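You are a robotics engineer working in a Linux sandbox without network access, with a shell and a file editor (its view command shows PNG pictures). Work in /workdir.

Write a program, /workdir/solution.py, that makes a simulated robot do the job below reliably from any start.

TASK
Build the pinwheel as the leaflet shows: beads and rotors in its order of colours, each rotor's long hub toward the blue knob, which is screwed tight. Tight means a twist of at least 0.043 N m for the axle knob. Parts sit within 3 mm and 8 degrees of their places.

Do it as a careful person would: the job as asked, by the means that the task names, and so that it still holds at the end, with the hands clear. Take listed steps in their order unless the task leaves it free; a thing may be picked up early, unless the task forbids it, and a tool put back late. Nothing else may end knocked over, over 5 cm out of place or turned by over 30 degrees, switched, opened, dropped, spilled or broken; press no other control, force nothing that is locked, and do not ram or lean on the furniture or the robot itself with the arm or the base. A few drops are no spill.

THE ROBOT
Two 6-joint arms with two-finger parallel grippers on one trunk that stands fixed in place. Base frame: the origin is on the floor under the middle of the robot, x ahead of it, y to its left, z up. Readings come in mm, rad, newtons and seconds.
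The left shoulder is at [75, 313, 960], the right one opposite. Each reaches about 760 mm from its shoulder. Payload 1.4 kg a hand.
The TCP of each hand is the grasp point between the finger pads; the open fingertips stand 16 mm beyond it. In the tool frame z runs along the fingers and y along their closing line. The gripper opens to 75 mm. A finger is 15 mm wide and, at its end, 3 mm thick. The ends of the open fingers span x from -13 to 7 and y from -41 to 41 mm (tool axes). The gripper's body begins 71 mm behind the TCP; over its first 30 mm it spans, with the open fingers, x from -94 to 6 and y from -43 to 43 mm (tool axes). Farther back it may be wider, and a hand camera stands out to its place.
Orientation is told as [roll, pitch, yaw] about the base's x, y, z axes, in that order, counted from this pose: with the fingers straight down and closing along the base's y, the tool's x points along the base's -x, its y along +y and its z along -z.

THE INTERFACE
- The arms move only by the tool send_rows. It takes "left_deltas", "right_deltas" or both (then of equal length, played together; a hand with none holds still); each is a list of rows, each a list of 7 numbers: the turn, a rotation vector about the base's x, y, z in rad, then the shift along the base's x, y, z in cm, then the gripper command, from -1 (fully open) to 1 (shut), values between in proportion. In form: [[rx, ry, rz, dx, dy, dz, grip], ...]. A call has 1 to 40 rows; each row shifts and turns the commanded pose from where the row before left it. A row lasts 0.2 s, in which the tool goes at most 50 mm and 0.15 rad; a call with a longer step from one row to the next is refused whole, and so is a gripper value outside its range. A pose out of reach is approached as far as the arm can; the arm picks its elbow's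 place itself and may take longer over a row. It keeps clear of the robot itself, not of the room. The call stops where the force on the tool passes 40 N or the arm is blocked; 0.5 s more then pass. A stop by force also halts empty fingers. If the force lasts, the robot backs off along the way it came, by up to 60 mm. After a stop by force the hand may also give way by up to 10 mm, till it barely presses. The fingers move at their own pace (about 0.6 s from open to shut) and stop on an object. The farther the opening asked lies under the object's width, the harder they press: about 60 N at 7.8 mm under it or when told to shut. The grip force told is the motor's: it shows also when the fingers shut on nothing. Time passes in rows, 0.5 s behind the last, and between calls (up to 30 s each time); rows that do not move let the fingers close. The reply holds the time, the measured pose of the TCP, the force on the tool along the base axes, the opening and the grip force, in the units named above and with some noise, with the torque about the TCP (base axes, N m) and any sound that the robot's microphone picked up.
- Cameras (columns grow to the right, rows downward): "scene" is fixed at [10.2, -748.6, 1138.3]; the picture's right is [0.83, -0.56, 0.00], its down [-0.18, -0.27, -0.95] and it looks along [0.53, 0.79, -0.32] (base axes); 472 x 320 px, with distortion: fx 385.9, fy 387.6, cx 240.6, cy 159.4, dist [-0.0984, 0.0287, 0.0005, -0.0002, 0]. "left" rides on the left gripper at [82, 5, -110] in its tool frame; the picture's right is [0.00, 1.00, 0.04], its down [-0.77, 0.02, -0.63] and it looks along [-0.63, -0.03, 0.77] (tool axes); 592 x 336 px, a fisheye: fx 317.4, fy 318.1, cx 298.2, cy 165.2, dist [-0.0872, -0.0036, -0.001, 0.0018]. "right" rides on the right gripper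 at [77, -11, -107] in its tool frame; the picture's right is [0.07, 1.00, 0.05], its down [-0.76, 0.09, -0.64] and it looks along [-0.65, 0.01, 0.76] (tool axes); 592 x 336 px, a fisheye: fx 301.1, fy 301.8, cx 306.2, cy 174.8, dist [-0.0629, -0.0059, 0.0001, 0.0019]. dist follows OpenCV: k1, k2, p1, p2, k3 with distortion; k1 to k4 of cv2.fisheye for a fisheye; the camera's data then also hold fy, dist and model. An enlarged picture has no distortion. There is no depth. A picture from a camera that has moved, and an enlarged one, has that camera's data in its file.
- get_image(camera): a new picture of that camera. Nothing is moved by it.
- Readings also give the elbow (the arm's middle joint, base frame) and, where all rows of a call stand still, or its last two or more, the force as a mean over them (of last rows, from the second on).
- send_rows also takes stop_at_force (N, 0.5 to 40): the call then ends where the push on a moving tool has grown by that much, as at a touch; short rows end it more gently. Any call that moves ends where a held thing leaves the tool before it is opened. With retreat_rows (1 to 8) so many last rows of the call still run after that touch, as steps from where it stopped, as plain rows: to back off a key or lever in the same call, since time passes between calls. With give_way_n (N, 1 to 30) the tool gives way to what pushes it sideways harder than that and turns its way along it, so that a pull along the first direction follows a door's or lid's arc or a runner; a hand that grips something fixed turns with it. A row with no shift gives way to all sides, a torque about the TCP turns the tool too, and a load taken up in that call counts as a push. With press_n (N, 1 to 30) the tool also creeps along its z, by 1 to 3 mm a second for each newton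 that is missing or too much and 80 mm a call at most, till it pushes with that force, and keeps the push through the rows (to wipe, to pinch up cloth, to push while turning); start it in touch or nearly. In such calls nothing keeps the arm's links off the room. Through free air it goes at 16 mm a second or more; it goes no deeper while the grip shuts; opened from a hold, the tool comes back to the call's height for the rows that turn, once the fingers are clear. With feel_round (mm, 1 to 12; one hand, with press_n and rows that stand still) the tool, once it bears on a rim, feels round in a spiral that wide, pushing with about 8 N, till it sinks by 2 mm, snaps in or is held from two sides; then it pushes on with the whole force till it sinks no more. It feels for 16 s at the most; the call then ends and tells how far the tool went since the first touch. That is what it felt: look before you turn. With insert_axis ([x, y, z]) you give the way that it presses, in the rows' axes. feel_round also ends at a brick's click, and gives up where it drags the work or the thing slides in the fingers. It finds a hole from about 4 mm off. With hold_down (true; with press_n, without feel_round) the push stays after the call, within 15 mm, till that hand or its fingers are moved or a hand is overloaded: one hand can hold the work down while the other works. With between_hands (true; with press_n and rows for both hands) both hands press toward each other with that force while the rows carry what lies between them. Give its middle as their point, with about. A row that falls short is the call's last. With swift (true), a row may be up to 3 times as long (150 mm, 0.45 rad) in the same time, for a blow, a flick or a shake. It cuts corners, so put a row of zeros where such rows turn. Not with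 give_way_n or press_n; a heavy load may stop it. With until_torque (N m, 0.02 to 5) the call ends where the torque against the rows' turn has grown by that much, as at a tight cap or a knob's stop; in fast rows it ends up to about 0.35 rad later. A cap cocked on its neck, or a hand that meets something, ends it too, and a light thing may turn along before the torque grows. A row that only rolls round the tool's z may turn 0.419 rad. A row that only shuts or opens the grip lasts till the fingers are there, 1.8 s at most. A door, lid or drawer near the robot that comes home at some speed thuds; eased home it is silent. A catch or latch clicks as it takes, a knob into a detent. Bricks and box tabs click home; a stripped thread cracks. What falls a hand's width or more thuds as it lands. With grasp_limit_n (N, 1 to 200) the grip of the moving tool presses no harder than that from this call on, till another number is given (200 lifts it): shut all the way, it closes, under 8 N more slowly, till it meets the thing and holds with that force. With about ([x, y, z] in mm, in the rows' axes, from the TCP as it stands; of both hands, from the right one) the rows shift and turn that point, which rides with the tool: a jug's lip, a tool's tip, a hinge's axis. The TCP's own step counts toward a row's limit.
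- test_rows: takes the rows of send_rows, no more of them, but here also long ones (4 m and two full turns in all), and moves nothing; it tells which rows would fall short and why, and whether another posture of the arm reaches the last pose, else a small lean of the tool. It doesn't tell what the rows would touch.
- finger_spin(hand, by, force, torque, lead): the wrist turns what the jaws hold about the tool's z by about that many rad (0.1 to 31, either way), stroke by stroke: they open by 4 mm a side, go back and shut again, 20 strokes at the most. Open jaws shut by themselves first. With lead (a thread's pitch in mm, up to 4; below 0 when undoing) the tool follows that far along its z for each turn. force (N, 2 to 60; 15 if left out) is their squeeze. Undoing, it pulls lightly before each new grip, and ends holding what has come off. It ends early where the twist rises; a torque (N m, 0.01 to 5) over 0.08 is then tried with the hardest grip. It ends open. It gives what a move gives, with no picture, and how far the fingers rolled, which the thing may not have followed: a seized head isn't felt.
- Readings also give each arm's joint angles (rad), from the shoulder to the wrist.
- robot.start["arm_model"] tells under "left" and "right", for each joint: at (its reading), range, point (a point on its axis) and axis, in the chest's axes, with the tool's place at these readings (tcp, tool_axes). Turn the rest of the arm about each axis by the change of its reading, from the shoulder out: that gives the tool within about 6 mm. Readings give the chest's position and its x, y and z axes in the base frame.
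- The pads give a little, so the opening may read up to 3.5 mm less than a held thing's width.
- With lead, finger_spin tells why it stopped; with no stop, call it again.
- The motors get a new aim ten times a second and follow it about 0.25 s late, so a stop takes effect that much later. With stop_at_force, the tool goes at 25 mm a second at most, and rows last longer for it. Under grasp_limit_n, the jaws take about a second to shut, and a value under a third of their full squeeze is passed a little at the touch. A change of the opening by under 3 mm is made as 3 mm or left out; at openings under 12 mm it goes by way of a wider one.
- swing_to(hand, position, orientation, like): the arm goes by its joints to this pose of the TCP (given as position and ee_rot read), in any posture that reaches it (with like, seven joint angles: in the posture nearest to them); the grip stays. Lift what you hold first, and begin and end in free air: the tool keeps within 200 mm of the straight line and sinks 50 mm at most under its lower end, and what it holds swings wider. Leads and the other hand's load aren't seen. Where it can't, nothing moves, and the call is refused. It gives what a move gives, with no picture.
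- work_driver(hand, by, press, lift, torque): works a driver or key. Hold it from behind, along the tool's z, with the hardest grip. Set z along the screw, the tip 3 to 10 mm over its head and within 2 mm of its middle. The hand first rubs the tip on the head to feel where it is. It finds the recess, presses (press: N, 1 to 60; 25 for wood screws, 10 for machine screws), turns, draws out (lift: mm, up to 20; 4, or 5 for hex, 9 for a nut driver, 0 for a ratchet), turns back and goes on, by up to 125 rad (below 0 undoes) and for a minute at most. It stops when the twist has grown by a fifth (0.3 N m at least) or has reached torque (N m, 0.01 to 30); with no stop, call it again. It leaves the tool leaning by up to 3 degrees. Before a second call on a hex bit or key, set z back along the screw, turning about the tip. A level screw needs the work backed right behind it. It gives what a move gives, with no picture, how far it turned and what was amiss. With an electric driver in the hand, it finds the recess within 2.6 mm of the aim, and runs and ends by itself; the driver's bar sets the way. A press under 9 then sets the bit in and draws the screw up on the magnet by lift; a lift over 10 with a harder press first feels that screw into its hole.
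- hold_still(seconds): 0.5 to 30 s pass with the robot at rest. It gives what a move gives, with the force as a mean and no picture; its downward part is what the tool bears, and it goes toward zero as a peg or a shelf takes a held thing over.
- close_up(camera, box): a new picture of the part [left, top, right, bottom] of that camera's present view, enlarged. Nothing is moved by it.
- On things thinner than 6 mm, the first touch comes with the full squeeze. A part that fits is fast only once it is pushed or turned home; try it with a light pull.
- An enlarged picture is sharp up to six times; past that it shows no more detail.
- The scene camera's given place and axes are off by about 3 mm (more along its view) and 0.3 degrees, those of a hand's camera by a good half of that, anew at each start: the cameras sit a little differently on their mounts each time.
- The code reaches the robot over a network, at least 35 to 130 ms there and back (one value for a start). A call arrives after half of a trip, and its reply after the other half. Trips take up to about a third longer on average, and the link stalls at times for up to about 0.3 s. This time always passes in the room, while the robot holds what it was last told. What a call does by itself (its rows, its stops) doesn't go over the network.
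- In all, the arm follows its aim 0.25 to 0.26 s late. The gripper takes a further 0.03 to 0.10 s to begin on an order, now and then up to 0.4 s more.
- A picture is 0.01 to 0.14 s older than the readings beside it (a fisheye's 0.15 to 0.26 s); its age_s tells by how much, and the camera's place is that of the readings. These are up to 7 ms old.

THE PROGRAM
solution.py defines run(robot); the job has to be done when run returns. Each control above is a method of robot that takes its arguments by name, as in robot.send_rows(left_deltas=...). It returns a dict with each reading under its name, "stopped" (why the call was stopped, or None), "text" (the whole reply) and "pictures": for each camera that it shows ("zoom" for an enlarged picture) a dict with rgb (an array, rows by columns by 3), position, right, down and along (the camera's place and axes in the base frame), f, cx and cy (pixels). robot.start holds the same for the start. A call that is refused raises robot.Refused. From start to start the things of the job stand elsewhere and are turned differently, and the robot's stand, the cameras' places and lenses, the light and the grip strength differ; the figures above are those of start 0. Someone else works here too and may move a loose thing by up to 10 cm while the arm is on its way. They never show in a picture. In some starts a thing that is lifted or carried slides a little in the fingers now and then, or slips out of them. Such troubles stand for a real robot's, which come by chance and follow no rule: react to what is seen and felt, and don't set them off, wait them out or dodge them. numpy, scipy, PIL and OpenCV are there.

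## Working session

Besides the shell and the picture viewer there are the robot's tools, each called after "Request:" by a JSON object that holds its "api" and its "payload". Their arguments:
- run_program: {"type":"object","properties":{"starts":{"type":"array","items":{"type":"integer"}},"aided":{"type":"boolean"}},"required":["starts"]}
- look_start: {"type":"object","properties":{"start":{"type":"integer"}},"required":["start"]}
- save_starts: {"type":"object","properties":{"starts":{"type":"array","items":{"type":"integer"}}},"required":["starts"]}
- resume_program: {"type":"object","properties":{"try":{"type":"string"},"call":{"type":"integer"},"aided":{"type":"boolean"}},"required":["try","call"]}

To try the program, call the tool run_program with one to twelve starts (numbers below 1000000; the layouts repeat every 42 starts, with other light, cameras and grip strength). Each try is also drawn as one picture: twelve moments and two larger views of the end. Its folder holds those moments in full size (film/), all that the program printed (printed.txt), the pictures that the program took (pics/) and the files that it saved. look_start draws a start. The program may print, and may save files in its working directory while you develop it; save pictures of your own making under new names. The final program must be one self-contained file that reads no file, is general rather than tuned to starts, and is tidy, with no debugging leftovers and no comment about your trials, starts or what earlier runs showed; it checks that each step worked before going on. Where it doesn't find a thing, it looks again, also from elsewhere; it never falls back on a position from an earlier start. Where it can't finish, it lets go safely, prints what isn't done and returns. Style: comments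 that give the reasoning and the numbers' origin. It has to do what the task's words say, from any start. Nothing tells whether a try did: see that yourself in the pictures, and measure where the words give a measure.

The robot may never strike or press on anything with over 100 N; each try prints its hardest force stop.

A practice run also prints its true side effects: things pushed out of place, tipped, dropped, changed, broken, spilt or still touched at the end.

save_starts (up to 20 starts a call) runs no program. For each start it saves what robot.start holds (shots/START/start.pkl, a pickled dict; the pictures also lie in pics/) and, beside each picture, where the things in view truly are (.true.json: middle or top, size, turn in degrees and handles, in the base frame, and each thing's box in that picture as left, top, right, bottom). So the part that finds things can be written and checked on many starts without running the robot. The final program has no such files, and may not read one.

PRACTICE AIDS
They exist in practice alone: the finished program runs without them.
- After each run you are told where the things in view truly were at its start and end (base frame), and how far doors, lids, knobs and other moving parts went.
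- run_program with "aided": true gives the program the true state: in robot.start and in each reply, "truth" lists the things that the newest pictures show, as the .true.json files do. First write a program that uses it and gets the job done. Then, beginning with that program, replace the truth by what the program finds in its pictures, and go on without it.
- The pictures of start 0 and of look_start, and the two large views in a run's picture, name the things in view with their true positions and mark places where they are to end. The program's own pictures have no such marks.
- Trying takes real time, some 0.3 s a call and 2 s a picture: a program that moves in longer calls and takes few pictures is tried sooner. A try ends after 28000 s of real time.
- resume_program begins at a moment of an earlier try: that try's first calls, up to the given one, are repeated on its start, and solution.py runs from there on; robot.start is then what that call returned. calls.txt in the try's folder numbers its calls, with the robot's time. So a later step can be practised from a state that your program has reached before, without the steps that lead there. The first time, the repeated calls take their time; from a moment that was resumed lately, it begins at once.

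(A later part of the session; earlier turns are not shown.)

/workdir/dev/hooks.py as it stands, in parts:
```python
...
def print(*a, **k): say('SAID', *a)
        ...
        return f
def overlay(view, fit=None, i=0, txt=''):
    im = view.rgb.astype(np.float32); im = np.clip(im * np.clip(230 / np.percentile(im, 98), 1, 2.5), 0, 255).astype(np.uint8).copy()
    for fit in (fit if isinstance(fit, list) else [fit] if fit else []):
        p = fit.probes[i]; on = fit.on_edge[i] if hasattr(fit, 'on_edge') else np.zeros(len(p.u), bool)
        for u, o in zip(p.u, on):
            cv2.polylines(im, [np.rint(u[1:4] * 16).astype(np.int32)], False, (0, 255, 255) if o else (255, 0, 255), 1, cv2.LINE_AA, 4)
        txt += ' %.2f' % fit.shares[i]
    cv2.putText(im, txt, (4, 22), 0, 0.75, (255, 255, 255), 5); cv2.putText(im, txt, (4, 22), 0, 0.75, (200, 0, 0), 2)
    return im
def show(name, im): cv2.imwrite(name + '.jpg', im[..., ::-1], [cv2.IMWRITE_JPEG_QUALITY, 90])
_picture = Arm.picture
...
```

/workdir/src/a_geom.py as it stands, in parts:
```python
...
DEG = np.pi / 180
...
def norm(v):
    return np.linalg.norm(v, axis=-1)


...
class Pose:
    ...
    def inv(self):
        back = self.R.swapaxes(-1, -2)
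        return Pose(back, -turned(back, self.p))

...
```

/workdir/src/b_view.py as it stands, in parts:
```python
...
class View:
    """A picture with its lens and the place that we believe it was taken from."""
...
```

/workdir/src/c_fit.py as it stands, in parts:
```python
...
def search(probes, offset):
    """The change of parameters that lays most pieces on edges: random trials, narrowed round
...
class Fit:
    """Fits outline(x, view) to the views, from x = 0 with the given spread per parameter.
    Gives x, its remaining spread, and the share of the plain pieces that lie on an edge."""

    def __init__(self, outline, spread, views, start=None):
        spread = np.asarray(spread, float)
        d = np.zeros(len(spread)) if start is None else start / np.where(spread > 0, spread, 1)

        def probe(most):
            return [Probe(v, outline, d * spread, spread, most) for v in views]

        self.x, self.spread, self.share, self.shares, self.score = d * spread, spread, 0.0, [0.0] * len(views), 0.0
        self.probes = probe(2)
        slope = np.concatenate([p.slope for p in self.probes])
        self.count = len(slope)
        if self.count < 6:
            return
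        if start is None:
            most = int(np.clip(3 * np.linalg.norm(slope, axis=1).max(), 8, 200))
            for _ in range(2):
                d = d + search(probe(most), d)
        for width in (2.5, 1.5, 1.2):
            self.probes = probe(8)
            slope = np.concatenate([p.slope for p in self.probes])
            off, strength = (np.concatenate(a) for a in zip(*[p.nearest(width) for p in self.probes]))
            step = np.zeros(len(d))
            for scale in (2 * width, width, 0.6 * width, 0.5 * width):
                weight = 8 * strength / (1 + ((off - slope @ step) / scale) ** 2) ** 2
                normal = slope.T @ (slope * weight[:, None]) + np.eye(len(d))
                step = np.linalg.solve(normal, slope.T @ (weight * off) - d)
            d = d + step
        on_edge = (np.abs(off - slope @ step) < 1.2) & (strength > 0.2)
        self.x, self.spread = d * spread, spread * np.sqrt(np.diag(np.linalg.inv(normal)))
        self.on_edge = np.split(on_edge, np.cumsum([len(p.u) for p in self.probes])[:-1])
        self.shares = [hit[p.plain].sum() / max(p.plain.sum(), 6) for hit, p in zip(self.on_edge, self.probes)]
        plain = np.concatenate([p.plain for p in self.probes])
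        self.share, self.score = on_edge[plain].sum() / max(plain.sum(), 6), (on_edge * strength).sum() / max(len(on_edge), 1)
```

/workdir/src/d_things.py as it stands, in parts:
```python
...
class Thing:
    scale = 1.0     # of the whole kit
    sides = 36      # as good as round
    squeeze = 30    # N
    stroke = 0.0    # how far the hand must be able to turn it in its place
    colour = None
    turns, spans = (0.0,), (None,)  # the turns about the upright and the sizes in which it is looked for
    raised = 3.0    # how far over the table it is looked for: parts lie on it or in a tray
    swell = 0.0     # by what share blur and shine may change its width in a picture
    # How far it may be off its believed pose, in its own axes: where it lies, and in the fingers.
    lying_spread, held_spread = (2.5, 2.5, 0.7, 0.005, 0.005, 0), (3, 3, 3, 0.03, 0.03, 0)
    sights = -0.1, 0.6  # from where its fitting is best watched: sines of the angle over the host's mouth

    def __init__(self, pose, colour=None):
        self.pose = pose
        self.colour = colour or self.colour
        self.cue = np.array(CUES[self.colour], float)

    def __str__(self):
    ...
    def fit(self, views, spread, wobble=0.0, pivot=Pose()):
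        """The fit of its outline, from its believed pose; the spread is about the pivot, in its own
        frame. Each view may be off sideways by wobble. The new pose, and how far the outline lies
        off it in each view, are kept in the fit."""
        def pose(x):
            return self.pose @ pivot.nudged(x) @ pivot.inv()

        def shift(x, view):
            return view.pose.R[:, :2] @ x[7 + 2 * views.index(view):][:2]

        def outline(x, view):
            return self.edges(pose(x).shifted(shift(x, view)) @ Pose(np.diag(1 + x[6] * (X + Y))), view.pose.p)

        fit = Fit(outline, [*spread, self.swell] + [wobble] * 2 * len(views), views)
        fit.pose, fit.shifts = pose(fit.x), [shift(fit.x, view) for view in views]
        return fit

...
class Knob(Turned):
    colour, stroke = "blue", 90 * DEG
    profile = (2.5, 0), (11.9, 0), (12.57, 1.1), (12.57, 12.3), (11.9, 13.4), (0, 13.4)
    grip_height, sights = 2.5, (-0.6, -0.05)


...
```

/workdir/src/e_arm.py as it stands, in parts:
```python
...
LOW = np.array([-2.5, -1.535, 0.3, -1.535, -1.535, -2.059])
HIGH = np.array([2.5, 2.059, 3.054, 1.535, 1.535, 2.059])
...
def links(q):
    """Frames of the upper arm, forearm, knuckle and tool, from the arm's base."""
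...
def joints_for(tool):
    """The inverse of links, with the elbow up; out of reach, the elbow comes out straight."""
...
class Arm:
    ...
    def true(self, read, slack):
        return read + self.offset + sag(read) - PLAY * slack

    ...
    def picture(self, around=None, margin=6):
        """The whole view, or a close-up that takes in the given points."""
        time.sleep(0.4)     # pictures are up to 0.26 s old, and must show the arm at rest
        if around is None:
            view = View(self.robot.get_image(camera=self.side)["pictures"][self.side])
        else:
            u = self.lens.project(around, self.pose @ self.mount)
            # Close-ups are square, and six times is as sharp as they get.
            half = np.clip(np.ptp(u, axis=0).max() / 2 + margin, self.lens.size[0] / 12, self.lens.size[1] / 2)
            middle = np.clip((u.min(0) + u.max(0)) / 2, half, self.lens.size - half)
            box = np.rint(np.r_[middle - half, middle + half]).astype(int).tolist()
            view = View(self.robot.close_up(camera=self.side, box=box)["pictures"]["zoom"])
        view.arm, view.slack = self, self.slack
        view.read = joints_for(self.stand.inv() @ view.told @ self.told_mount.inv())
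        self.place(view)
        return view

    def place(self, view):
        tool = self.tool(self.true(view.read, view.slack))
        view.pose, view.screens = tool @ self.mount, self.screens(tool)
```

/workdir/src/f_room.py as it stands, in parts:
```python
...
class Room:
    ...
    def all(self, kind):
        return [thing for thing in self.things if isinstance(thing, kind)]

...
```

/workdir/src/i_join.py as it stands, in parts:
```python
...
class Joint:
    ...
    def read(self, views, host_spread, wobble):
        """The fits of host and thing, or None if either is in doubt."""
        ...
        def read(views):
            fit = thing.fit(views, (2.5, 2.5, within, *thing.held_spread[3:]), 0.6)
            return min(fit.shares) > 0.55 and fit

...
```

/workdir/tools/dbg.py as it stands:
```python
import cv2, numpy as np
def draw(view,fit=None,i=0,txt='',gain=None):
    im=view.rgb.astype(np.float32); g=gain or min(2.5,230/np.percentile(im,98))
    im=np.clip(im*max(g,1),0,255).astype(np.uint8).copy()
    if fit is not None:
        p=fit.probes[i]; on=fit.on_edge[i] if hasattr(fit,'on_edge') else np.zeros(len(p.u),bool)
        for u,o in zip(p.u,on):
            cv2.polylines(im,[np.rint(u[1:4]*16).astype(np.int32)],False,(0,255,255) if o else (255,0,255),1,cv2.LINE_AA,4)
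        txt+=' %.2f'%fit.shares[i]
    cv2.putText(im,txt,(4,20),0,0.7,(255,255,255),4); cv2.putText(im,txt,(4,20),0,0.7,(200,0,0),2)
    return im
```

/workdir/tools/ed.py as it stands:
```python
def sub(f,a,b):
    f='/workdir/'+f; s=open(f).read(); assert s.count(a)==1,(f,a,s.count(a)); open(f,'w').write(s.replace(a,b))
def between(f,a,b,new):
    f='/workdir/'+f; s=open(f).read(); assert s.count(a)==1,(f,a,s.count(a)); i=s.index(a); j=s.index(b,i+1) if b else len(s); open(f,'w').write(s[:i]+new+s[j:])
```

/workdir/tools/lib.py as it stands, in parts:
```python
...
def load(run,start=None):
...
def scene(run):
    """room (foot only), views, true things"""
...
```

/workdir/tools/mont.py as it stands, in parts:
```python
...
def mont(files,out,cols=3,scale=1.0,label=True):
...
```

```bash
cd /workdir && cat tools/dry.py tools/dryall.sh tools/build.py tools/ed.py tools/lib.py tools/mont.py; cat /tmp/t.py /tmp/wr.py; ls runs | tail -30; df -h /workdir | tail -1
```

```text
"""kinematic dry run of the planners"""
exec(open('/workdir/tools/lib.py').read())
import traceback
def layout(n, seed=0):
    T=[]
    for c in ('scene','left','right'):
        j=json.load(open(f'/workdir/shots/{n}/pics/000_{c}.true.json'))
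        for t in (j if isinstance(j,list) else j['things']):
            if not any(t['name']==o['name'] and norm(np.subtract(t['centre'],o['centre']))<8 for o in T): T.append(t)
    for f in glob.glob(f'/workdir/runs/0[34]*_start{n}/log.pkl'):
        L=pickle.load(open(f,'rb'))
        for v in L.get('views',[]):
            for t in v.get('truth') or []:
                if sum(t['name']==o['name'] for o in T)<{'large bead':3,'pinwheel rotor':3,'axle spacer':2}.get(t['name'],1) and not any(t['name']==o['name'] and norm(np.subtract(t['centre'],o['centre']))<8 for o in T): T.append(t)
    room=Room(Fake(n)); Thing.scale=1.0
    f=[t for t in T if t['name']=='pinwheel foot'][0]
    foot=Foot(Pose(rot(Z,f['yaw']*DEG),[*f['centre'][:2],f['foot_top_z'][1]])); room.table=foot.pose.p[2]-Foot.height
    room.things=[foot]+truth_things(room,foot,T)
    if not room.all(Leaflet):
        a,b=room.all(Tray); d=unit((a.pose.p-b.pose.p)*np.sign(a.pose.p[1]-b.pose.p[1])); R=rot(Z,heading(d)-np.pi/2)
        room.things.append(Leaflet(Pose(R,[*foot.pose.p[:2],room.table])@Pose(p=(175,20,0))))
    for b,c in zip(room.all(Bead),('green','white','orange')): b.colour=c
    if seed:
        r=np.random.default_rng(seed*100+n); mid=Pose(p=foot.pose.p*[1,1,0])
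        to=np.array([r.uniform(380,600),r.uniform(-165,95),0])
        M=Pose(rot(Z,r.uniform(-6,6)*DEG),mid.p+0.6*(to-mid.p))@mid.inv()
        for t in room.things: t.pose=M@t.pose
        foot.pose=foot.pose@Pose(rot(Z,r.uniform(0,np.pi/2)))
        for a in room.arms: a.set_errors(r.normal(size=17)*Calibration.ARM*0.8)
    return room
LOG=[]
def _send(self,aims,**o):
    self.read=self.aim=np.clip(aims[-1],LOW,HIGH); self.bias=0*self.bias
    self.width=self.opening if self.opening>0 else NEXT[0].width-1
    self.moment=np.zeros(3)
    if self.held: self.held.pose=self.pose@self.grasp
    if 'until_torque' in o: return 'torque'
Arm.send=_send; LAG*=0; PLAY*=0
Joint.push=lambda s,depth,most: s.arm.slide(s.tool(depth)) or True
NEXT=[None]; _pick=pick
def pick(room,thing,a,b):
    NEXT[0]=thing; r=_pick(room,thing,a,b); LOG.append('%s%.1f'%(r[0].side[0],a.to(b))); return r
class FV:
    screens=[]
    def amended(s,*a): return s
def _picture(self,around=None,margin=6):
    v=FV(); v.screens=[]; v.pose=self.pose@self.mount; return v
Arm.picture=_picture
class FF: pass
def _fit(self,views,spread,wobble=0.0,**k):
    f=FF(); f.pose=self.pose; f.share=1; f.shares=[1]*len(views); f.shifts=[np.zeros(3)]*len(views); f.x=np.zeros(9); f.spread=np.zeros(9); f.views=views; return f
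Thing.fit=_fit
def _engage(self):
    self.measure(); self.run_up(3); a=self.arc(); LOG.append('arc %d %d'%(a[0]/DEG,a[1]/DEG)); return 0.0
Screwing.engage=_engage
def steps_of(room):
    foot, stick, block, knob = (room.all(kind)[0] for kind in (Foot, Stick, Block, Knob))
    beads=room.all(Bead); rotors=sorted(room.all(Rotor),key=lambda r:-r.span); first,last=room.all(Spacer)
    steps = [(stick, foot, STICK_DEPTH)]+[(bead, stick, Stick.height - STICK_DEPTH - i * Bead.height) for i, bead in enumerate(beads)]+[(block, stick, BLOCK_DEPTH)]
    depth = SHAFT
    for thing in first, *rotors, last:
        steps += [(thing, block, depth)]; depth -= thing.height
    return steps + [(knob, block, KNOB_DEPTH)]
_r=Room.route
def _route(self,arm,goal,margin):
    try: return _r(self,arm,goal,margin)
    except NoWay:
        w=[f.name for f in traceback.extract_stack()][-5:-1]
        if 'go_to_first' in w: LOG.append('x')
        else: print('NOWAY',w,arm.side,(arm.q/DEG).round(),(goal/DEG).round(),self.gauge(arm)(np.array([arm.q,goal])).round(),'other',(self.other(arm).q/DEG).round())
        raise
Room.route=_route
def dry(n,seed=0,verbose=False):
    RANDOM.bit_generator.state=np.random.default_rng(seed).bit_generator.state; room=layout(n,seed); LOG.clear(); t0=time.time()
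    try:
        room.unknown=[room.layer(35)]
        for a in room.arms: a.rest[0]=a.outward * np.clip((room.elbow_room(a) - 420) / 330, 0, 0.3); a.read=a.aim=a.rest.copy()
        for thing,host,depth in steps_of(room):
            LOG.append('|'+str(thing).split()[1][:3])
            spins=axle_spin(room,thing,host) if isinstance(thing,Block) else None
            if spins: LOG.append('%d°'%(heading((host.mouth()@spins[0]).x)/DEG))
            mount(room,thing,host,depth,spins)
        room.rest(); r='ok'
    except Trouble as e:
        r='FAIL %s'%e
        if verbose: traceback.print_exc()
    print(n,seed,room.things[0].pose.p[:2].round(),r,'%ds'%(time.time()-t0),' '.join(LOG),flush=True); return room
if __name__=='__main__' and len(sys.argv)>1 and sys.argv[0].endswith('dry.py'):
    for a in sys.argv[1:]: dry(*map(int,a.split(':')))
export OMP_NUM_THREADS=1 OPENBLAS_NUM_THREADS=1
cd /workdir; s=$1
python tools/dry.py $(for i in 0 1 2 3 4 5 6 7 8 9; do echo $i:$s; done) > /tmp/a.txt 2>&1 & python tools/dry.py $(for i in 10 11 12 13 14 15 16 17 18 19; do echo $i:$s; done) > /tmp/b.txt 2>&1; wait; cat /tmp/a.txt /tmp/b.txt > /tmp/dry$s.txt
"""build.py [dev files... | checkpoint.bin]: solution.py = src/*.py + dev files"""
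import sys,glob,base64
s=''.join(open(f).read() for f in sorted(glob.glob('/workdir/src/*.py')))
for d in sys.argv[1:]:
    if d.endswith('.bin'): s+='\nBLOB = base64.b64decode(%r)\n'%base64.b64encode(open(d,'rb').read())
    elif '=' in d: s+='\n'+d+'\n'
    else: s+='\n\n'+open(f'/workdir/dev/{d}.py').read()
compile(s,'solution.py','exec'); open('/workdir/solution.py','w').write(s); print(s.count('\n'),'lines')
def sub(f,a,b):
    f='/workdir/'+f; s=open(f).read(); assert s.count(a)==1,(f,a,s.count(a)); open(f,'w').write(s.replace(a,b))
def between(f,a,b,new):
    f='/workdir/'+f; s=open(f).read(); assert s.count(a)==1,(f,a,s.count(a)); i=s.index(a); j=s.index(b,i+1) if b else len(s); open(f,'w').write(s[:i]+new+s[j:])
import sys,glob,pickle,time,os,json
sys.path.insert(0,'/workdir/tools')
for _f in sorted(glob.glob('/workdir/src/*.py')): exec(compile(open(_f).read(),_f,'exec'))
from mont import mont
from dbg import draw
np.set_printoptions(precision=2,suppress=True,linewidth=200)
class Fake:
    def __init__(s,n): s.start=pickle.load(open(f'/workdir/shots/{n}/start.pkl','rb'))
from PIL import Image
def load(run,start=None):
    d=f'/workdir/runs/{run}'; L=pickle.load(open(d+'/log.pkl','rb')); V=[]
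    R=Fake(0); R.start=L['start'] if 'start' in L else Fake(int(run.split('start')[1])).start
    room=Room(R); Thing.scale=L['scale']; room.table=L['table']
    for a in room.arms:
        x=L['arms'][a.side]; a.base=Pose(*x[:2]); a.mount=Pose(*x[2:4]); a.offset=x[4]
    F=sorted([f for f in glob.glob(d+'/pics/*.png') if '/000_' not in f],key=lambda f:int(os.path.basename(f).split('_')[0]))
    if len(F)!=len(L['views']): print('pictures',len(F),'views',len(L['views']))
    for e,f in zip(L['views'],F[-len(L['views']):]):
        f=[f]
        j=json.load(open(f[0][:-3]+'json')); j['rgb']=np.array(Image.open(f[0]).convert('RGB')); v=View(j)
        v.__dict__.update(e); v.pose=Pose(e['R'],e['p']); v.arm=getattr(room,e['side']); V.append(v)
    return room,V,L
TRUTH={}
exec(open('/workdir/dev/aid.py').read().split('def gather')[0])
def scene(run):
    """room (foot only), views, true things"""
    room,V,L=load(run); foot=Foot(Pose(*L['things'][0][1:])); room.things=[foot]
    seen={}
    for v in V:
        for t in v.truth or []: seen[(t['name'],tuple(np.round(np.array(t['centre'])/10)))]=t
    T=[]
    for t in seen.values():
        if not any(t['name']==o['name'] and norm(np.subtract(t['centre'],o['centre']))<8 for o in T): T.append(t)
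    return room,V,truth_things(room,foot,T)
RUNS=['039_start0', '039_start2', '039_start7', '040_start3', '040_start6', '040_start9', '040_start10', '040_start16', '040_start17', '040_start19']
def rgb_of(c):
    g=c[...,0]-(c[...,1]-c[...,2])/3; im=np.exp(np.stack([g+c[...,1],g,g-c[...,2]],-1))-12
    return np.ascontiguousarray(np.clip(im,0,255).astype(np.uint8)[::-1,::-1])
import sys
from PIL import Image, ImageDraw
def mont(files,out,cols=3,scale=1.0,label=True):
    ims=[Image.open(f).convert('RGB') if isinstance(f,str) else Image.fromarray(f) for f in files]
    ims=[i.resize((int(i.width*scale),int(i.height*scale)),Image.LANCZOS) for i in ims]
    w=max(i.width for i in ims);h=max(i.height for i in ims)
    rows=(len(ims)+cols-1)//cols
    M=Image.new('RGB',(w*min(cols,len(ims)),h*rows))
    for k,i in enumerate(ims):
        if label and isinstance(files[k],str):
            ImageDraw.Draw(i).text((2,2),files[k].split('/')[-1],fill=(255,0,255))
        M.paste(i,((k%cols)*w,(k//cols)*h))
    M.save(out)
if __name__=='__main__':
    mont(sys.argv[4:],sys.argv[1],int(sys.argv[2]),float(sys.argv[3]))
import pickle,sys,numpy as np
np.set_printoptions(precision=2,suppress=True,linewidth=200)
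L=pickle.load(open(f'/workdir/runs/{sys.argv[1]}/log.pkl','rb')); a,b=int(sys.argv[3]),int(sys.argv[4])
for v in L['views']:
    if a<=v['n']<=b:
        print(v['n'],v['side'],[(t['centre'],t['yaw'],t['tilt'],t['foot_top_z']) for t in v['truth'] or [] if sys.argv[2] in t['name']],[(k[:9],f[1].round(),f[0][:,2],round(f[2],2)) for k,f in v['fits'].items() if sys.argv[2].split()[-1] in k])
exec(open('/workdir/tools/lib.py').read())
L=pickle.load(open(f'/workdir/runs/{sys.argv[1]}/log.pkl','rb')); a,b=int(sys.argv[2]),int(sys.argv[3])
np.set_printoptions(precision=1)
P0=None
for n,side,st,aim,read,w in L['wrench']:
    if a<=n<=b:
        P=links(read)[3]; P0=P0 or P; d=P0.step_to(P)
        if n==a: print(read/DEG)
        print(n,int(st),'aim-read',(aim-read)/DEG,'move',d[:3],d[3:]/DEG,'F',w[:3],'M',w[3:])
035_start1
036_start1
037_start1
038_start1
039_start0
039_start2
039_start7
040_start10
040_start11
040_start13
040_start16
040_start17
040_start19
040_start3
040_start5
040_start6
040_start9
041_start1
041_start11
041_start3
041_start5
042_start0
042_start1
042_start10
042_start12
042_start2
042_start3
042_start5
042_start8
043_start10
/dev/vda        252G  4.0G   78G   5% /
```

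```bash
cd /workdir && for s in 2 3 5 8; do echo == $s; grep -E "find|calibrated" runs/042_start$s/log.txt; ls runs/042_start$s | grep Knob | head -12 | tr '\n' ' '; done; echo; echo == 0;  grep -E "find|calibrated" runs/042_start0/log.txt; (bash tools/dryall.sh 2 > /dev/null 2>&1 &)
```

```text
== 2
[ 57  154] calibrated 0.9954
[ 99  250] find brown block True 12 [320.4 114.1 744.2]
[138  339] find blue knob False 4 [ 602.  -454.   739.3]
[158  386] find blue knob False 4 [226.   80.  739.3]
f0136_Knob.jpg f0138_Knob.jpg f0156_Knob.jpg f0158_Knob.jpg f0175_Knob.jpg f0177_Knob.jpg == 3
[ 61  156] calibrated 0.9808
[101  248] find brown block False 10 [505.9  -5.2 749. ]
[140  342] find blue knob False 4 [ 594.  -389.1  752.1]
[163  400] find blue knob False 4 [566.  370.9 747.1]
f0138_Knob.jpg f0140_Knob.jpg f0161_Knob.jpg f0163_Knob.jpg f0180_Knob.jpg f0182_Knob.jpg == 5
[ 62  166] calibrated 0.9865
[102  256] find brown block True 10 [541.  312.5 739.5]
[141  348] find blue knob False 4 [ 754.  -270.2  734.6]
[160  391] find blue knob False 4 [196.  417.8 734.6]
[180  436] find blue knob False 5 [ 754.  -270.2  734.6]
[197  478] find blue knob False 2 [568.  435.8 739.6]
f0139_Knob.jpg f0141_Knob.jpg f0158_Knob.jpg f0160_Knob.jpg f0177_Knob.jpg f0180_Knob.jpg f0197_Knob.jpg f0214_Knob.jpg f0217_Knob.jpg == 8
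[ 58  159] calibrated 1.0312
[ 96  249] find brown block False 8 [450.  -27.2 747.7]
[135  338] find blue knob False 4 [ 500.  -565.2  747.7]
[156  382] find brown block True 6 [533.1  65.1 748.4]
[156  382] find blue knob False 0 [ 500.  -565.2  747.7]
[173  422] find blue knob False 2 [ 502.  -565.2  747.7]
[188  457] find blue knob False 0 [438.   66.8 747.7]
f0133_Knob.jpg f0135_Knob.jpg f0173_Knob.jpg f0205_Knob.jpg f0207_Knob.jpg f0797_Knob.jpg f0807_Knob.jpg f0810_Knob.jpg f0827_Knob.jpg f0830_Knob.jpg f0919_Knob.jpg f0921_Knob.jpg 
== 0
[ 60  148] calibrated 1.0114
[ 86  211] find green bead True 8 [541.8 329.9 751.5]
[ 92  225] find white bead False 6 [286.  421.4 747.8]
[158  386] find white bead False 4 [306.  397.4 747.8]
[179  429] find white bead False 6 [ 298.  -610.6  747.8]
[196  466] find white bead False 2 [548.  155.4 752.8]
[220  519] find white bead False 8 [ 540.  -118.6  752.8]
    def su(room): DRAW[0] = True; say('calibrated %.4f' % Thing.scale); _su(room)
```

```bash
cd /workdir/runs && python ../tools/mont.py /tmp/m.png 5 0.42 042_start2/f0136_Knob.jpg 042_start2/f0138_Knob.jpg 042_start3/f0138_Knob.jpg 042_start3/f0140_Knob.jpg 042_start5/f0139_Knob.jpg 042_start5/f0141_Knob.jpg 042_start5/f0177_Knob.jpg 042_start5/f0180_Knob.jpg 042_start8/f0133_Knob.jpg 042_start8/f0135_Knob.jpg 042_start2/f0175_Knob.jpg 042_start2/f0177_Knob.jpg 042_start3/f0180_Knob.jpg 042_start3/f0182_Knob.jpg 042_start8/f0173_Knob.jpg; python - <<'E'
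import pickle
for s in 2,3,5,8:
    L=pickle.load(open(f'/workdir/runs/042_start{s}/log.pkl','rb')) if s==8 else None
    if L: print([(t[0],t[2].round()) for t in L['things']])
E
ls 042_start2 | grep -v jpg
```

```text
[('brown foot', array([ 569., -164.,  774.])), ('white leaflet', array([ 670., -147.,  743.])), ('wooden sticktray', array([472.,  93., 742.])), ('wooden stick', array([ 570., -165.,  750.])), ('green bead', array([ 570., -166.,  774.])), ('white bead', array([ 568., -165.,  804.])), ('orange bead', array([ 569., -165.,  834.])), ('yellow spacer', array([ 563., -178.,  939.])), ('yellow spacer', array([ 530., -261.,  934.])), ('wooden tray', array([ 413., -446.,  740.])), ('green rotor', array([ 538., -235.,  936.])), ('white rotor', array([ 548., -211.,  938.])), ('orange rotor', array([ 560., -188.,  939.])), ('brown block', array([ 569., -167.,  921.])), ('blue knob', array([ 524., -270.,  934.]))]
calls.txt
cp_s0.bin
cp_s1.bin
cp_s2.bin
cp_s3.bin
cp_s4.bin
film
film.png
log.txt
pics
printed.txt
solution.py
```

View /tmp/m.png

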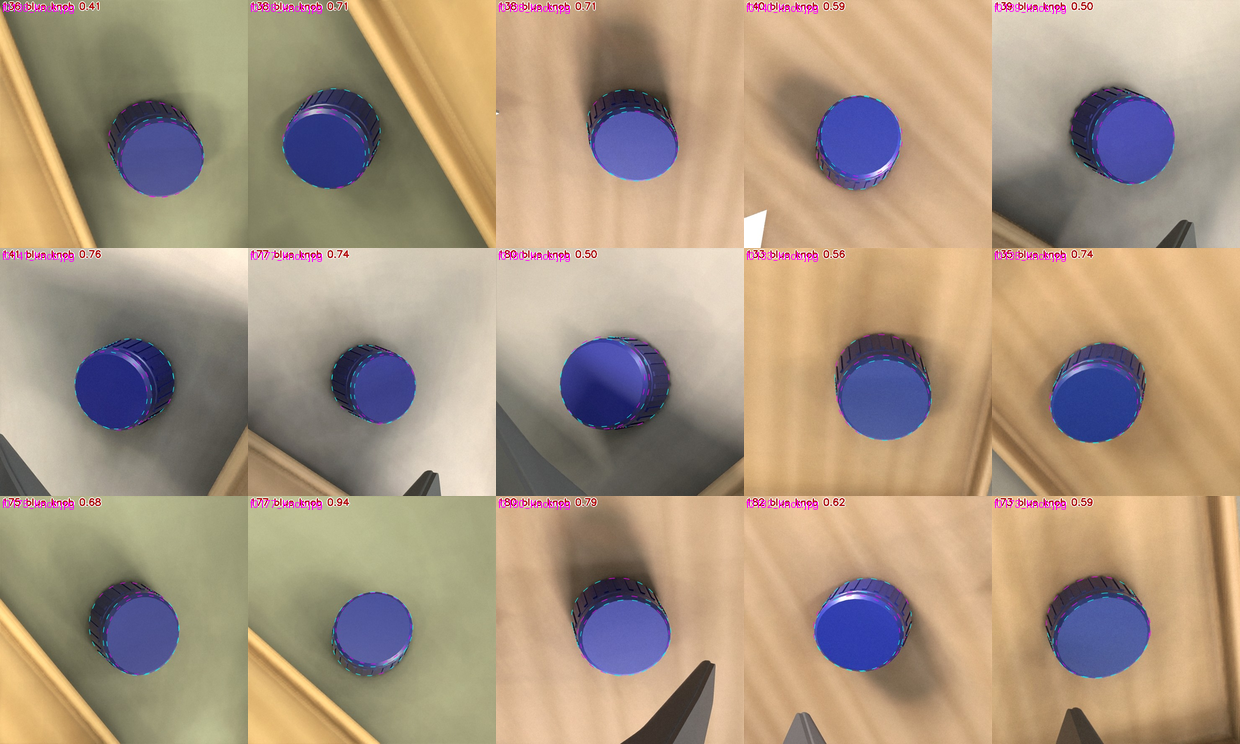

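```bash
cd /workdir/runs && python - <<'E'
from PIL import Image
fs=[('042_start2/f0136_Knob.jpg',(370,350)),('042_start3/f0140_Knob.jpg',(272,340)),('042_start5/f0139_Knob.jpg',(310,320)),('042_start5/f0180_Knob.jpg',(283,320)),('042_start8/f0133_Knob.jpg',(330,330)),('042_start8/f0173_Knob.jpg',(252,300))]
M=Image.new('RGB',(1500,1000))
for i,(f,(x,y)) in enumerate(fs):
    M.paste(Image.open(f).crop((x-140,y-140,x+140,y+140)).resize((500,500),Image.LANCZOS),(i%3*500,i//3*500))
M.save('/tmp/m.png')
E
```

```text
(no output)
```

View /tmp/m.png

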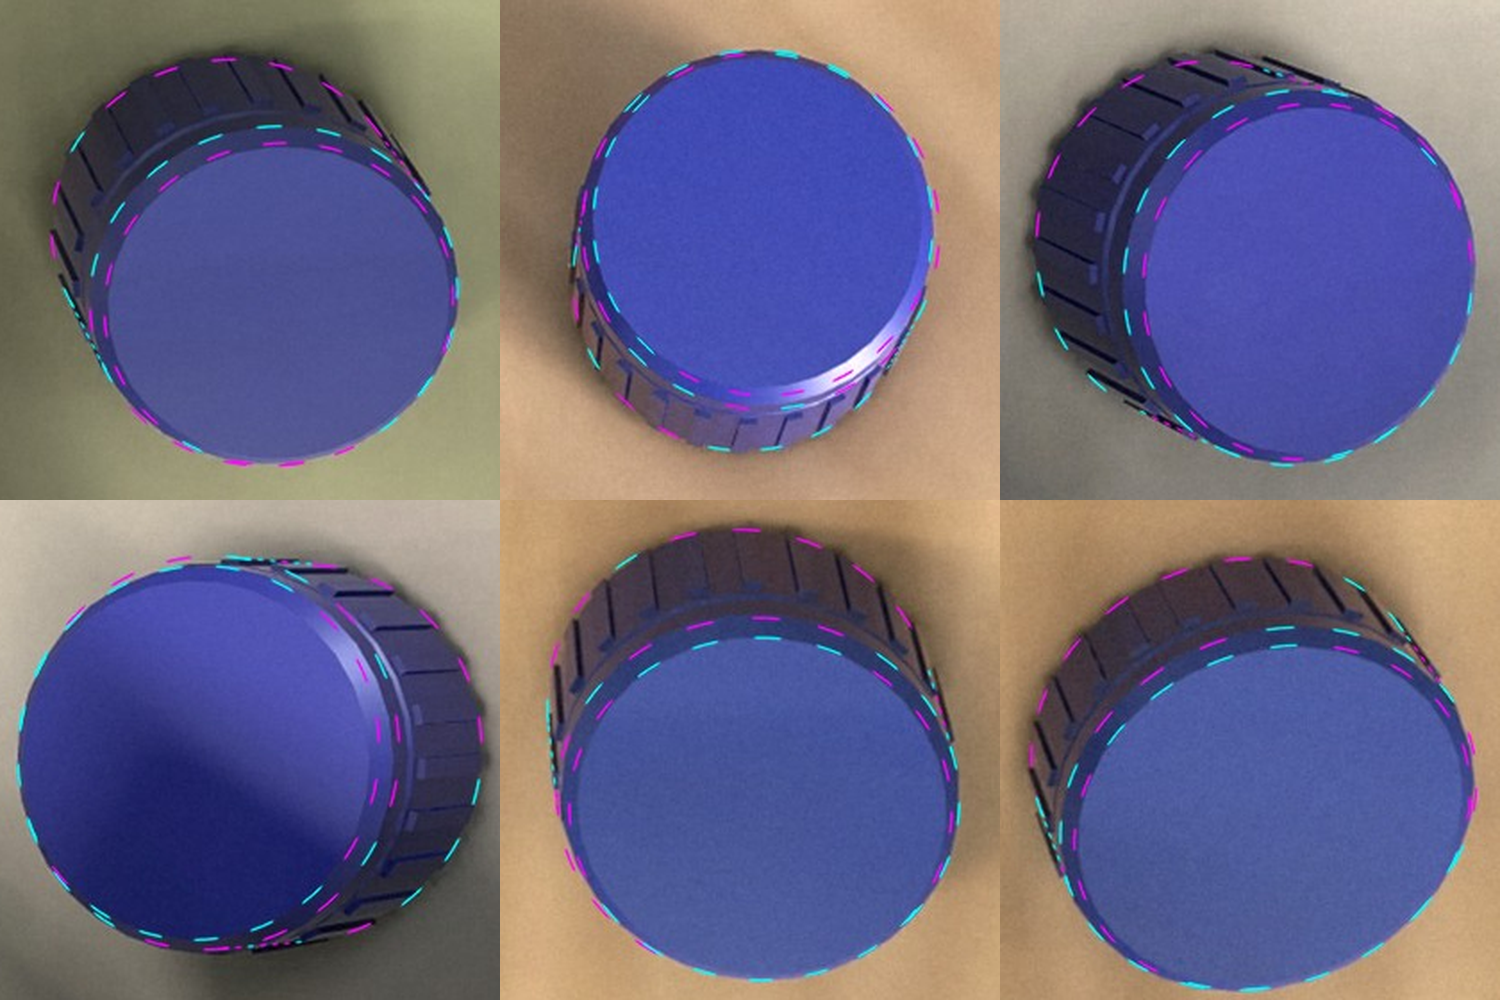

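```bash
cd /workdir && ls runs/042_start2/pics | sed -n '120,126p'; sed -n '130,140p' runs/042_start2/calls.txt | cut -c1-150; cat >> tools/lib.py <<'E'
import io,zlib
def load_cp(run,name='s0'):
    class U(pickle.Unpickler):
        def persistent_load(s,n): return None if n in('robot','big') else globals()[n]
    state,Thing.scale,n,t=U(io.BytesIO(zlib.decompress(open(f'/workdir/runs/{run}/cp_{name}.bin','rb').read()))).load(); return state[0]
def view_of(run,room,call):
    """the picture taken by that call (play unknown)"""
    d=f'/workdir/runs/{run}'; calls=[l for l in open(d+'/calls.txt') if l.split()[0].rstrip(':').isdigit()]
    pics=[int(l.split()[0].rstrip(':')) for l in calls if 'close_up' in l or 'get_image' in l]
    F=sorted([f for f in glob.glob(d+'/pics/*.png') if '/000_' not in f],key=lambda f:int(os.path.basename(f).split('_')[0]))
    f=F[pics.index(call)]; j=json.load(open(f[:-3]+'json')); j['rgb']=np.array(Image.open(f).convert('RGB')); v=View(j)
    def miss(a):
        t=a.stand.inv()@v.told@a.told_mount.inv(); q=joints_for(t); return norm(links(q)[3].p-t.p)+1000*max(0,-np.minimum(q-LOW,HIGH-q).min())
    side=[l for l in calls if int(l.split()[0].rstrip(':'))==call][0]
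    a=room.left if 'left' in side else room.right if 'right' in side else min(room.arms,key=miss)
    v.arm,v.slack,v.n=a,np.zeros(6),call; v.read=joints_for(a.stand.inv()@v.told@a.told_mount.inv()); a.place(v); return v
exec('def overlay'+open('/workdir/dev/hooks.py').read().split('def overlay')[1].split('def show')[0])
E
```

```text
151_right.png
153_right.json
153_right.png
155_zoom.json
155_zoom.png
158_zoom.json
158_zoom.png
130 314.3 s close_up
131 318.3 s send_rows
132 318.8 s close_up
133 323.3 s send_rows
134 323.8 s close_up
135 331.9 s send_rows
136 332.4 s close_up
137 338.9 s send_rows
138 339.4 s close_up
139 343.0 s send_rows
140 346.4 s send_rows
```

```bash
cd /workdir && python - <<'E'
exec(open('tools/ed.py').read())
between('tools/lib.py',"    def miss(a):","    v.arm,v.slack","    a=getattr(room,side)\n")
sub('tools/lib.py',"def view_of(run,room,call):","def view_of(run,room,call,side):")
E
cat > /tmp/k.py <<'E'
exec(open('/workdir/tools/lib.py').read())
C=[('042_start2',136,138),('042_start2',175,177),('042_start3',138,140),('042_start3',180,182),('042_start5',139,141),('042_start5',177,180),('042_start5',214,217),('042_start8',133,135),('042_start8',205,207)]
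D=[]
for run,a,b in C:
    room=load_cp(run); D.append((Thing.scale,room.all(Knob)[0],[view_of(run,room,c,'right') for c in (a,b)]))
def ev(prof,show=False):
    Knob.profile=prof; S=[]; ims=[]
    for k,knob,V in D:
        Thing.scale=k; f=knob.fit(V,np.multiply(knob.lying_spread,2),0.7); S.append([f.score,*f.shares,f.x[6]*100,f.pose.p[2]-knob.pose.p[2]])
        ims+=[overlay(v,f,i)[150:480,130:480] for i,v in enumerate(V)]
    if show: mont(ims,'/tmp/m.png',6,0.75); print(np.array(S))
    return np.mean(S,0),np.min(S,0)[1:3].min()
print(ev(Knob.profile))
for prof in [((2.5, 0), (11.6, 0), (12.57, 1.0), (12.57, 12.4), (11.6, 13.4), (0, 13.4)),
 ((2.5, 0), (11.6, 0), (12.9, 1.0), (12.57, 12.4), (11.6, 13.4), (0, 13.4)),
 ((2.5, 0), (11.6, 0), (12.9, 1.0), (12.4, 12.4), (11.4, 13.4), (0, 13.4)),
 ((2.5, 0), (11.6, 0), (12.9, 1.5), (12.4, 12.4), (11.4, 13.4), (0, 13.4)),
 ((2.5, 0), (11.6, 0), (12.9, 1.0), (12.2, 12.4), (11.2, 13.4), (0, 13.4)),
 ((2.5, 0), (11.6, 0), (12.9, 1.0), (12.4, 12.7), (11.4, 13.7), (0, 13.7)),]: print(prof,ev(prof))
E
OMP_NUM_THREADS=1 python /tmp/k.py; python - <<'E'
import json,glob
for n in (0,1,2,3,8):
  for f in glob.glob(f'/workdir/shots/{n}/pics/*scene.true.json'):
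    j=json.load(open(f)); j=j if isinstance(j,list) else j['things']
    print([(t['name'],t['size']) for t in j if 'knob' in t['name'] or 'foot' in t['name']])
E
```

```text
(array([ 0.54,  0.75,  0.69,  1.21, -0.13]), np.float64(0.5882352941176471))
((2.5, 0), (11.6, 0), (12.57, 1.0), (12.57, 12.4), (11.6, 13.4), (0, 13.4)) (array([0.54, 0.65, 0.64, 0.16, 0.2 ]), np.float64(0.4117647058823529))
((2.5, 0), (11.6, 0), (12.9, 1.0), (12.57, 12.4), (11.6, 13.4), (0, 13.4)) (array([ 0.62,  0.72,  0.72, -0.44, -0.44]), np.float64(0.5294117647058824))
((2.5, 0), (11.6, 0), (12.9, 1.0), (12.4, 12.4), (11.4, 13.4), (0, 13.4)) (array([ 0.6 ,  0.67,  0.65,  0.95, -0.22]), np.float64(0.5294117647058824))
((2.5, 0), (11.6, 0), (12.9, 1.5), (12.4, 12.4), (11.4, 13.4), (0, 13.4)) (array([ 0.64,  0.74,  0.77,  0.93, -0.19]), np.float64(0.6470588235294118))
((2.5, 0), (11.6, 0), (12.9, 1.0), (12.2, 12.4), (11.2, 13.4), (0, 13.4)) (array([0.59, 0.66, 0.73, 2.24, 0.43]), np.float64(0.4411764705882353))
((2.5, 0), (11.6, 0), (12.9, 1.0), (12.4, 12.7), (11.4, 13.7), (0, 13.7)) (array([ 0.58,  0.66,  0.63,  0.77, -0.12]), np.float64(0.4117647058823529))
[('pinwheel foot', [107.0, 107.0, 31.0]), ('axle knob', [25.0, 25.0, 14.0])]
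[('pinwheel foot', [108.0, 108.0, 32.0]), ('axle knob', [26.0, 26.0, 14.0])]
[('pinwheel foot', [106.0, 106.0, 31.0]), ('axle knob', [25.0, 25.0, 13.0])]
[('pinwheel foot', [104.0, 104.0, 30.0]), ('axle knob', [25.0, 25.0, 13.0])]
[('pinwheel foot', [109.0, 109.0, 32.0]), ('axle knob', [26.0, 26.0, 14.0])]
```

```bash
cd /workdir && python - <<'E'
s=open('/tmp/k.py').read().split('print(ev(Knob')[0]
s+='''
def P(x): return ((2.5,0),(x[0],0),(x[1],x[2]),(x[3],x[4]),(x[0],x[5]),(0,x[5]))
Knob.swell=0.003
x=np.array([11.5,13.0,1.5,12.55,12.4,13.4]); best=ev(P(x))[0][0]
for step in (0.2,0.1):
  for i in range(6):
    for sg in (1,-1):
        y=x.copy(); y[i]+=sg*step*(2 if i==2 else 1); r=ev(P(y))
        if r[0][0]>best: best=r[0][0]; x=y; print(x,r,flush=True); break
ev(P(x),True)
'''
open('/tmp/k2.py','w').write(s)
E
OMP_NUM_THREADS=1 timeout 570 python /tmp/k2.py; grep -v " ok " /tmp/dry2.txt | cut -c1-300
```

```text
[11.6  13.    1.5  12.55 12.4  13.4 ] (array([ 0.64,  0.76,  0.76, -0.25, -0.56]), np.float64(0.6176470588235294))
[11.6  13.1   1.5  12.55 12.4  13.4 ] (array([ 0.64,  0.74,  0.77, -0.17, -0.86]), np.float64(0.6176470588235294))
[11.6  13.1   1.7  12.55 12.4  13.4 ] (array([ 0.64,  0.75,  0.76, -0.23, -0.65]), np.float64(0.6176470588235294))
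[11.6  13.1   1.7  12.55 12.3  13.4 ] (array([ 0.64,  0.75,  0.76, -0.22, -0.55]), np.float64(0.6176470588235294))
[11.6  13.1   1.7  12.55 12.3  13.5 ] (array([ 0.65,  0.77,  0.76, -0.18, -0.6 ]), np.float64(0.6176470588235294))
[[ 0.69  0.88  0.82 -0.53 -0.24]
 [ 0.65  0.79  0.74 -0.28 -1.51]
 [ 0.67  0.79  0.82  0.34 -0.08]
 [ 0.65  0.62  0.82 -0.45 -0.24]
 [ 0.63  0.71  0.62  0.42 -0.91]
 [ 0.66  0.94  0.71  0.01 -0.52]
 [ 0.6   0.71  0.74 -0.39 -0.58]
 [ 0.64  0.79  0.76 -0.21 -0.58]
 [ 0.66  0.74  0.85 -0.58 -0.72]]grep: /tmp/dry2.txt: No such file or directory
```

```bash
cd /workdir && grep -h picked runs/042_start8/log.txt | cut -c1-140; python - <<'E'
exec(open('tools/ed.py').read())
sub('src/c_fit.py','''    Gives x, its remaining spread, and the share of the plain pieces that lie on an edge."""

    def __init__(self, outline, spread, views, start=None):
        spread = np.asarray(spread, float)
        d = np.zeros(len(spread)) if start is None else start / np.where(spread > 0, spread, 1)
''','''    Gives x, and the share of the plain pieces that lie within so many pixels of an edge."""

    def __init__(self, outline, spread, views, within):
        spread, d = np.asarray(spread, float), np.zeros(len(spread))
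''')
sub('src/c_fit.py','''        self.x, self.spread, self.share, self.shares, self.score = d * spread, spread, 0.0, [0.0] * len(views), 0.0
''','''        self.x, self.share, self.shares, self.score = d, 0.0, [0.0] * len(views), 0.0
''')
sub('src/c_fit.py','''        if start is None:
            most = int(np.clip(3 * np.linalg.norm(slope, axis=1).max(), 8, 200))
            for _ in range(2):
                d = d + search(probe(most), d)
''','''        most = int(np.clip(3 * norm(slope).max(), 8, 200))
        for _ in range(2):
            d = d + search(probe(most), d)
''')
sub('src/c_fit.py','''< 1.2) & (strength > 0.2)
        self.x, self.spread = d * spread, spread * np.sqrt(np.diag(np.linalg.inv(normal)))
''','''< within) & (strength > 0.2)
        self.x = d * spread
''')
sub('src/d_things.py','''[wobble] * 2 * len(views), views)''','''[wobble] * 2 * len(views), views, self.roughness)''')
sub('src/d_things.py','''    swell = 0.0     # by what share blur and shine may change its width in a picture
''','''    swell = 0.0     # by what share blur and shine may change its width in a picture
    roughness = 1.2     # by how many pixels its edges may miss the outline in a close-up
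''')
sub('src/d_things.py','''    colour, stroke = "blue", 90 * DEG
    profile = (2.5, 0), (11.9, 0), (12.57, 1.1), (12.57, 12.3), (11.9, 13.4), (0, 13.4)
''','''    colour, stroke, roughness = "blue", 90 * DEG, 3     # it is ribbed
    profile = (2.5, 0), (11.6, 0), (12.9, 1.5), (12.55, 12.4), (11.55, 13.4), (0, 13.4)
''')
E
grep -n "\.spread" src/*.py dev/full.py dev/hooks.py | head; cd runs; ls 042_start2/*Block* 042_start3/*Block* 042_start5/*Block* 042_start8/*Block* | awk -F/ '{ if (substr($2,2,4)+0<170) printf "%s ", $0}'
```

```text
[219  530] picked wooden stick right [12.1  0.  79.8] [-0.9 -0.   0.3] w 10.8 11.9 cost 1.9
[232  556] picked wooden stick right [12.1  0.  88.3] [-1.  -0.  -0.2] w 10.9 11.9 cost 1.7
[309  690] picked green bead left [-3.1 -0.  23.1] [ 0.3 -0.  -0.9] w 30.7 33.8 cost 1.0
[321  718] picked green bead right [-4.8 -0.  22.8] [ 0.6 -0.  -0.8] w 32.8 33.8 cost 2.2
[361  804] picked white bead left [-1.7  0.  23.5] [ 0.2  0.  -1. ] w 32.8 33.8 cost 1.1
[375  839] picked white bead right [-4.5  0.  25.6] [ 0.6  0.  -0.8] w 32.8 33.8 cost 2.2
[411  920] picked orange bead right [-8.1  0.  23.6] [ 0.8  0.  -0.7] w 32.3 33.8 cost 5.1
[446  997] picked brown block right [ 8.1  0.  22.3] [-0.7  0.  -0.7] w 25.1 25.9 cost 2.7
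[490 1078] picked yellow spacer right [-5.  -0.  17.8] [ 0.6 -0.  -0.8] w 14.8 15.9 cost 2.7
[534 1175] picked orange rotor right [ 4.1  0.  30. ] [-0.3  0.  -0.9] w 18.9 19.9 cost 2.0
[573 1268] picked white rotor right [ 5.5  0.  29.6] [-0.4  0.  -0.9] w 18.6 19.9 cost 1.9
[616 1360] picked green rotor right [ 3.2  0.  30.4] [-0.3  0.  -0.9] w 18.8 19.9 cost 1.9
[657 1446] picked yellow spacer right [-4.8 -0.  18.1] [ 0.5  0.  -0.9] w 14.6 15.9 cost 3.3
[803 1707] picked blue knob right [-2.7  0.  19.3] [ 0.3 -0.  -0.9] w 25.1 25.9 cost 2.2
042_start2/f0089_Block.jpg 042_start2/f0091_Block.jpg 042_start2/f0093_Block.jpg 042_start2/f0095_Block.jpg 042_start2/f0097_Block.jpg 042_start2/f0099_Block.jpg 042_start3/f0093_Block.jpg 042_start3/f0095_Block.jpg 042_start3/f0097_Block.jpg 042_start3/f0099_Block.jpg 042_start3/f0101_Block.jpg 042_start3/f0157_Block.jpg 042_start3/f0159_Block.jpg 042_start5/f0094_Block.jpg 042_start5/f0096_Block.jpg 042_start5/f0098_Block.jpg 042_start5/f0100_Block.jpg 042_start5/f0102_Block.jpg 042_start8/f0090_Block.jpg 042_start8/f0092_Block.jpg 042_start8/f0094_Block.jpg 042_start8/f0096_Block.jpg 042_start8/f0152_Block.jpg 042_start8/f0154_Block.jpg 042_start8/f0156_Block.jpg 
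```

```bash
cd /workdir/runs && python ../tools/mont.py /tmp/m.png 7 0.33 042_start2/f00{89,91,93,95,97,99}_Block.jpg 042_start3/f0{093,095,097,099,101,157,159}_Block.jpg 042_start5/f0{094,096,098,100,102}_Block.jpg 042_start8/f0{090,092,094,096,152,154,156}_Block.jpg
```

```text
(no output)
```

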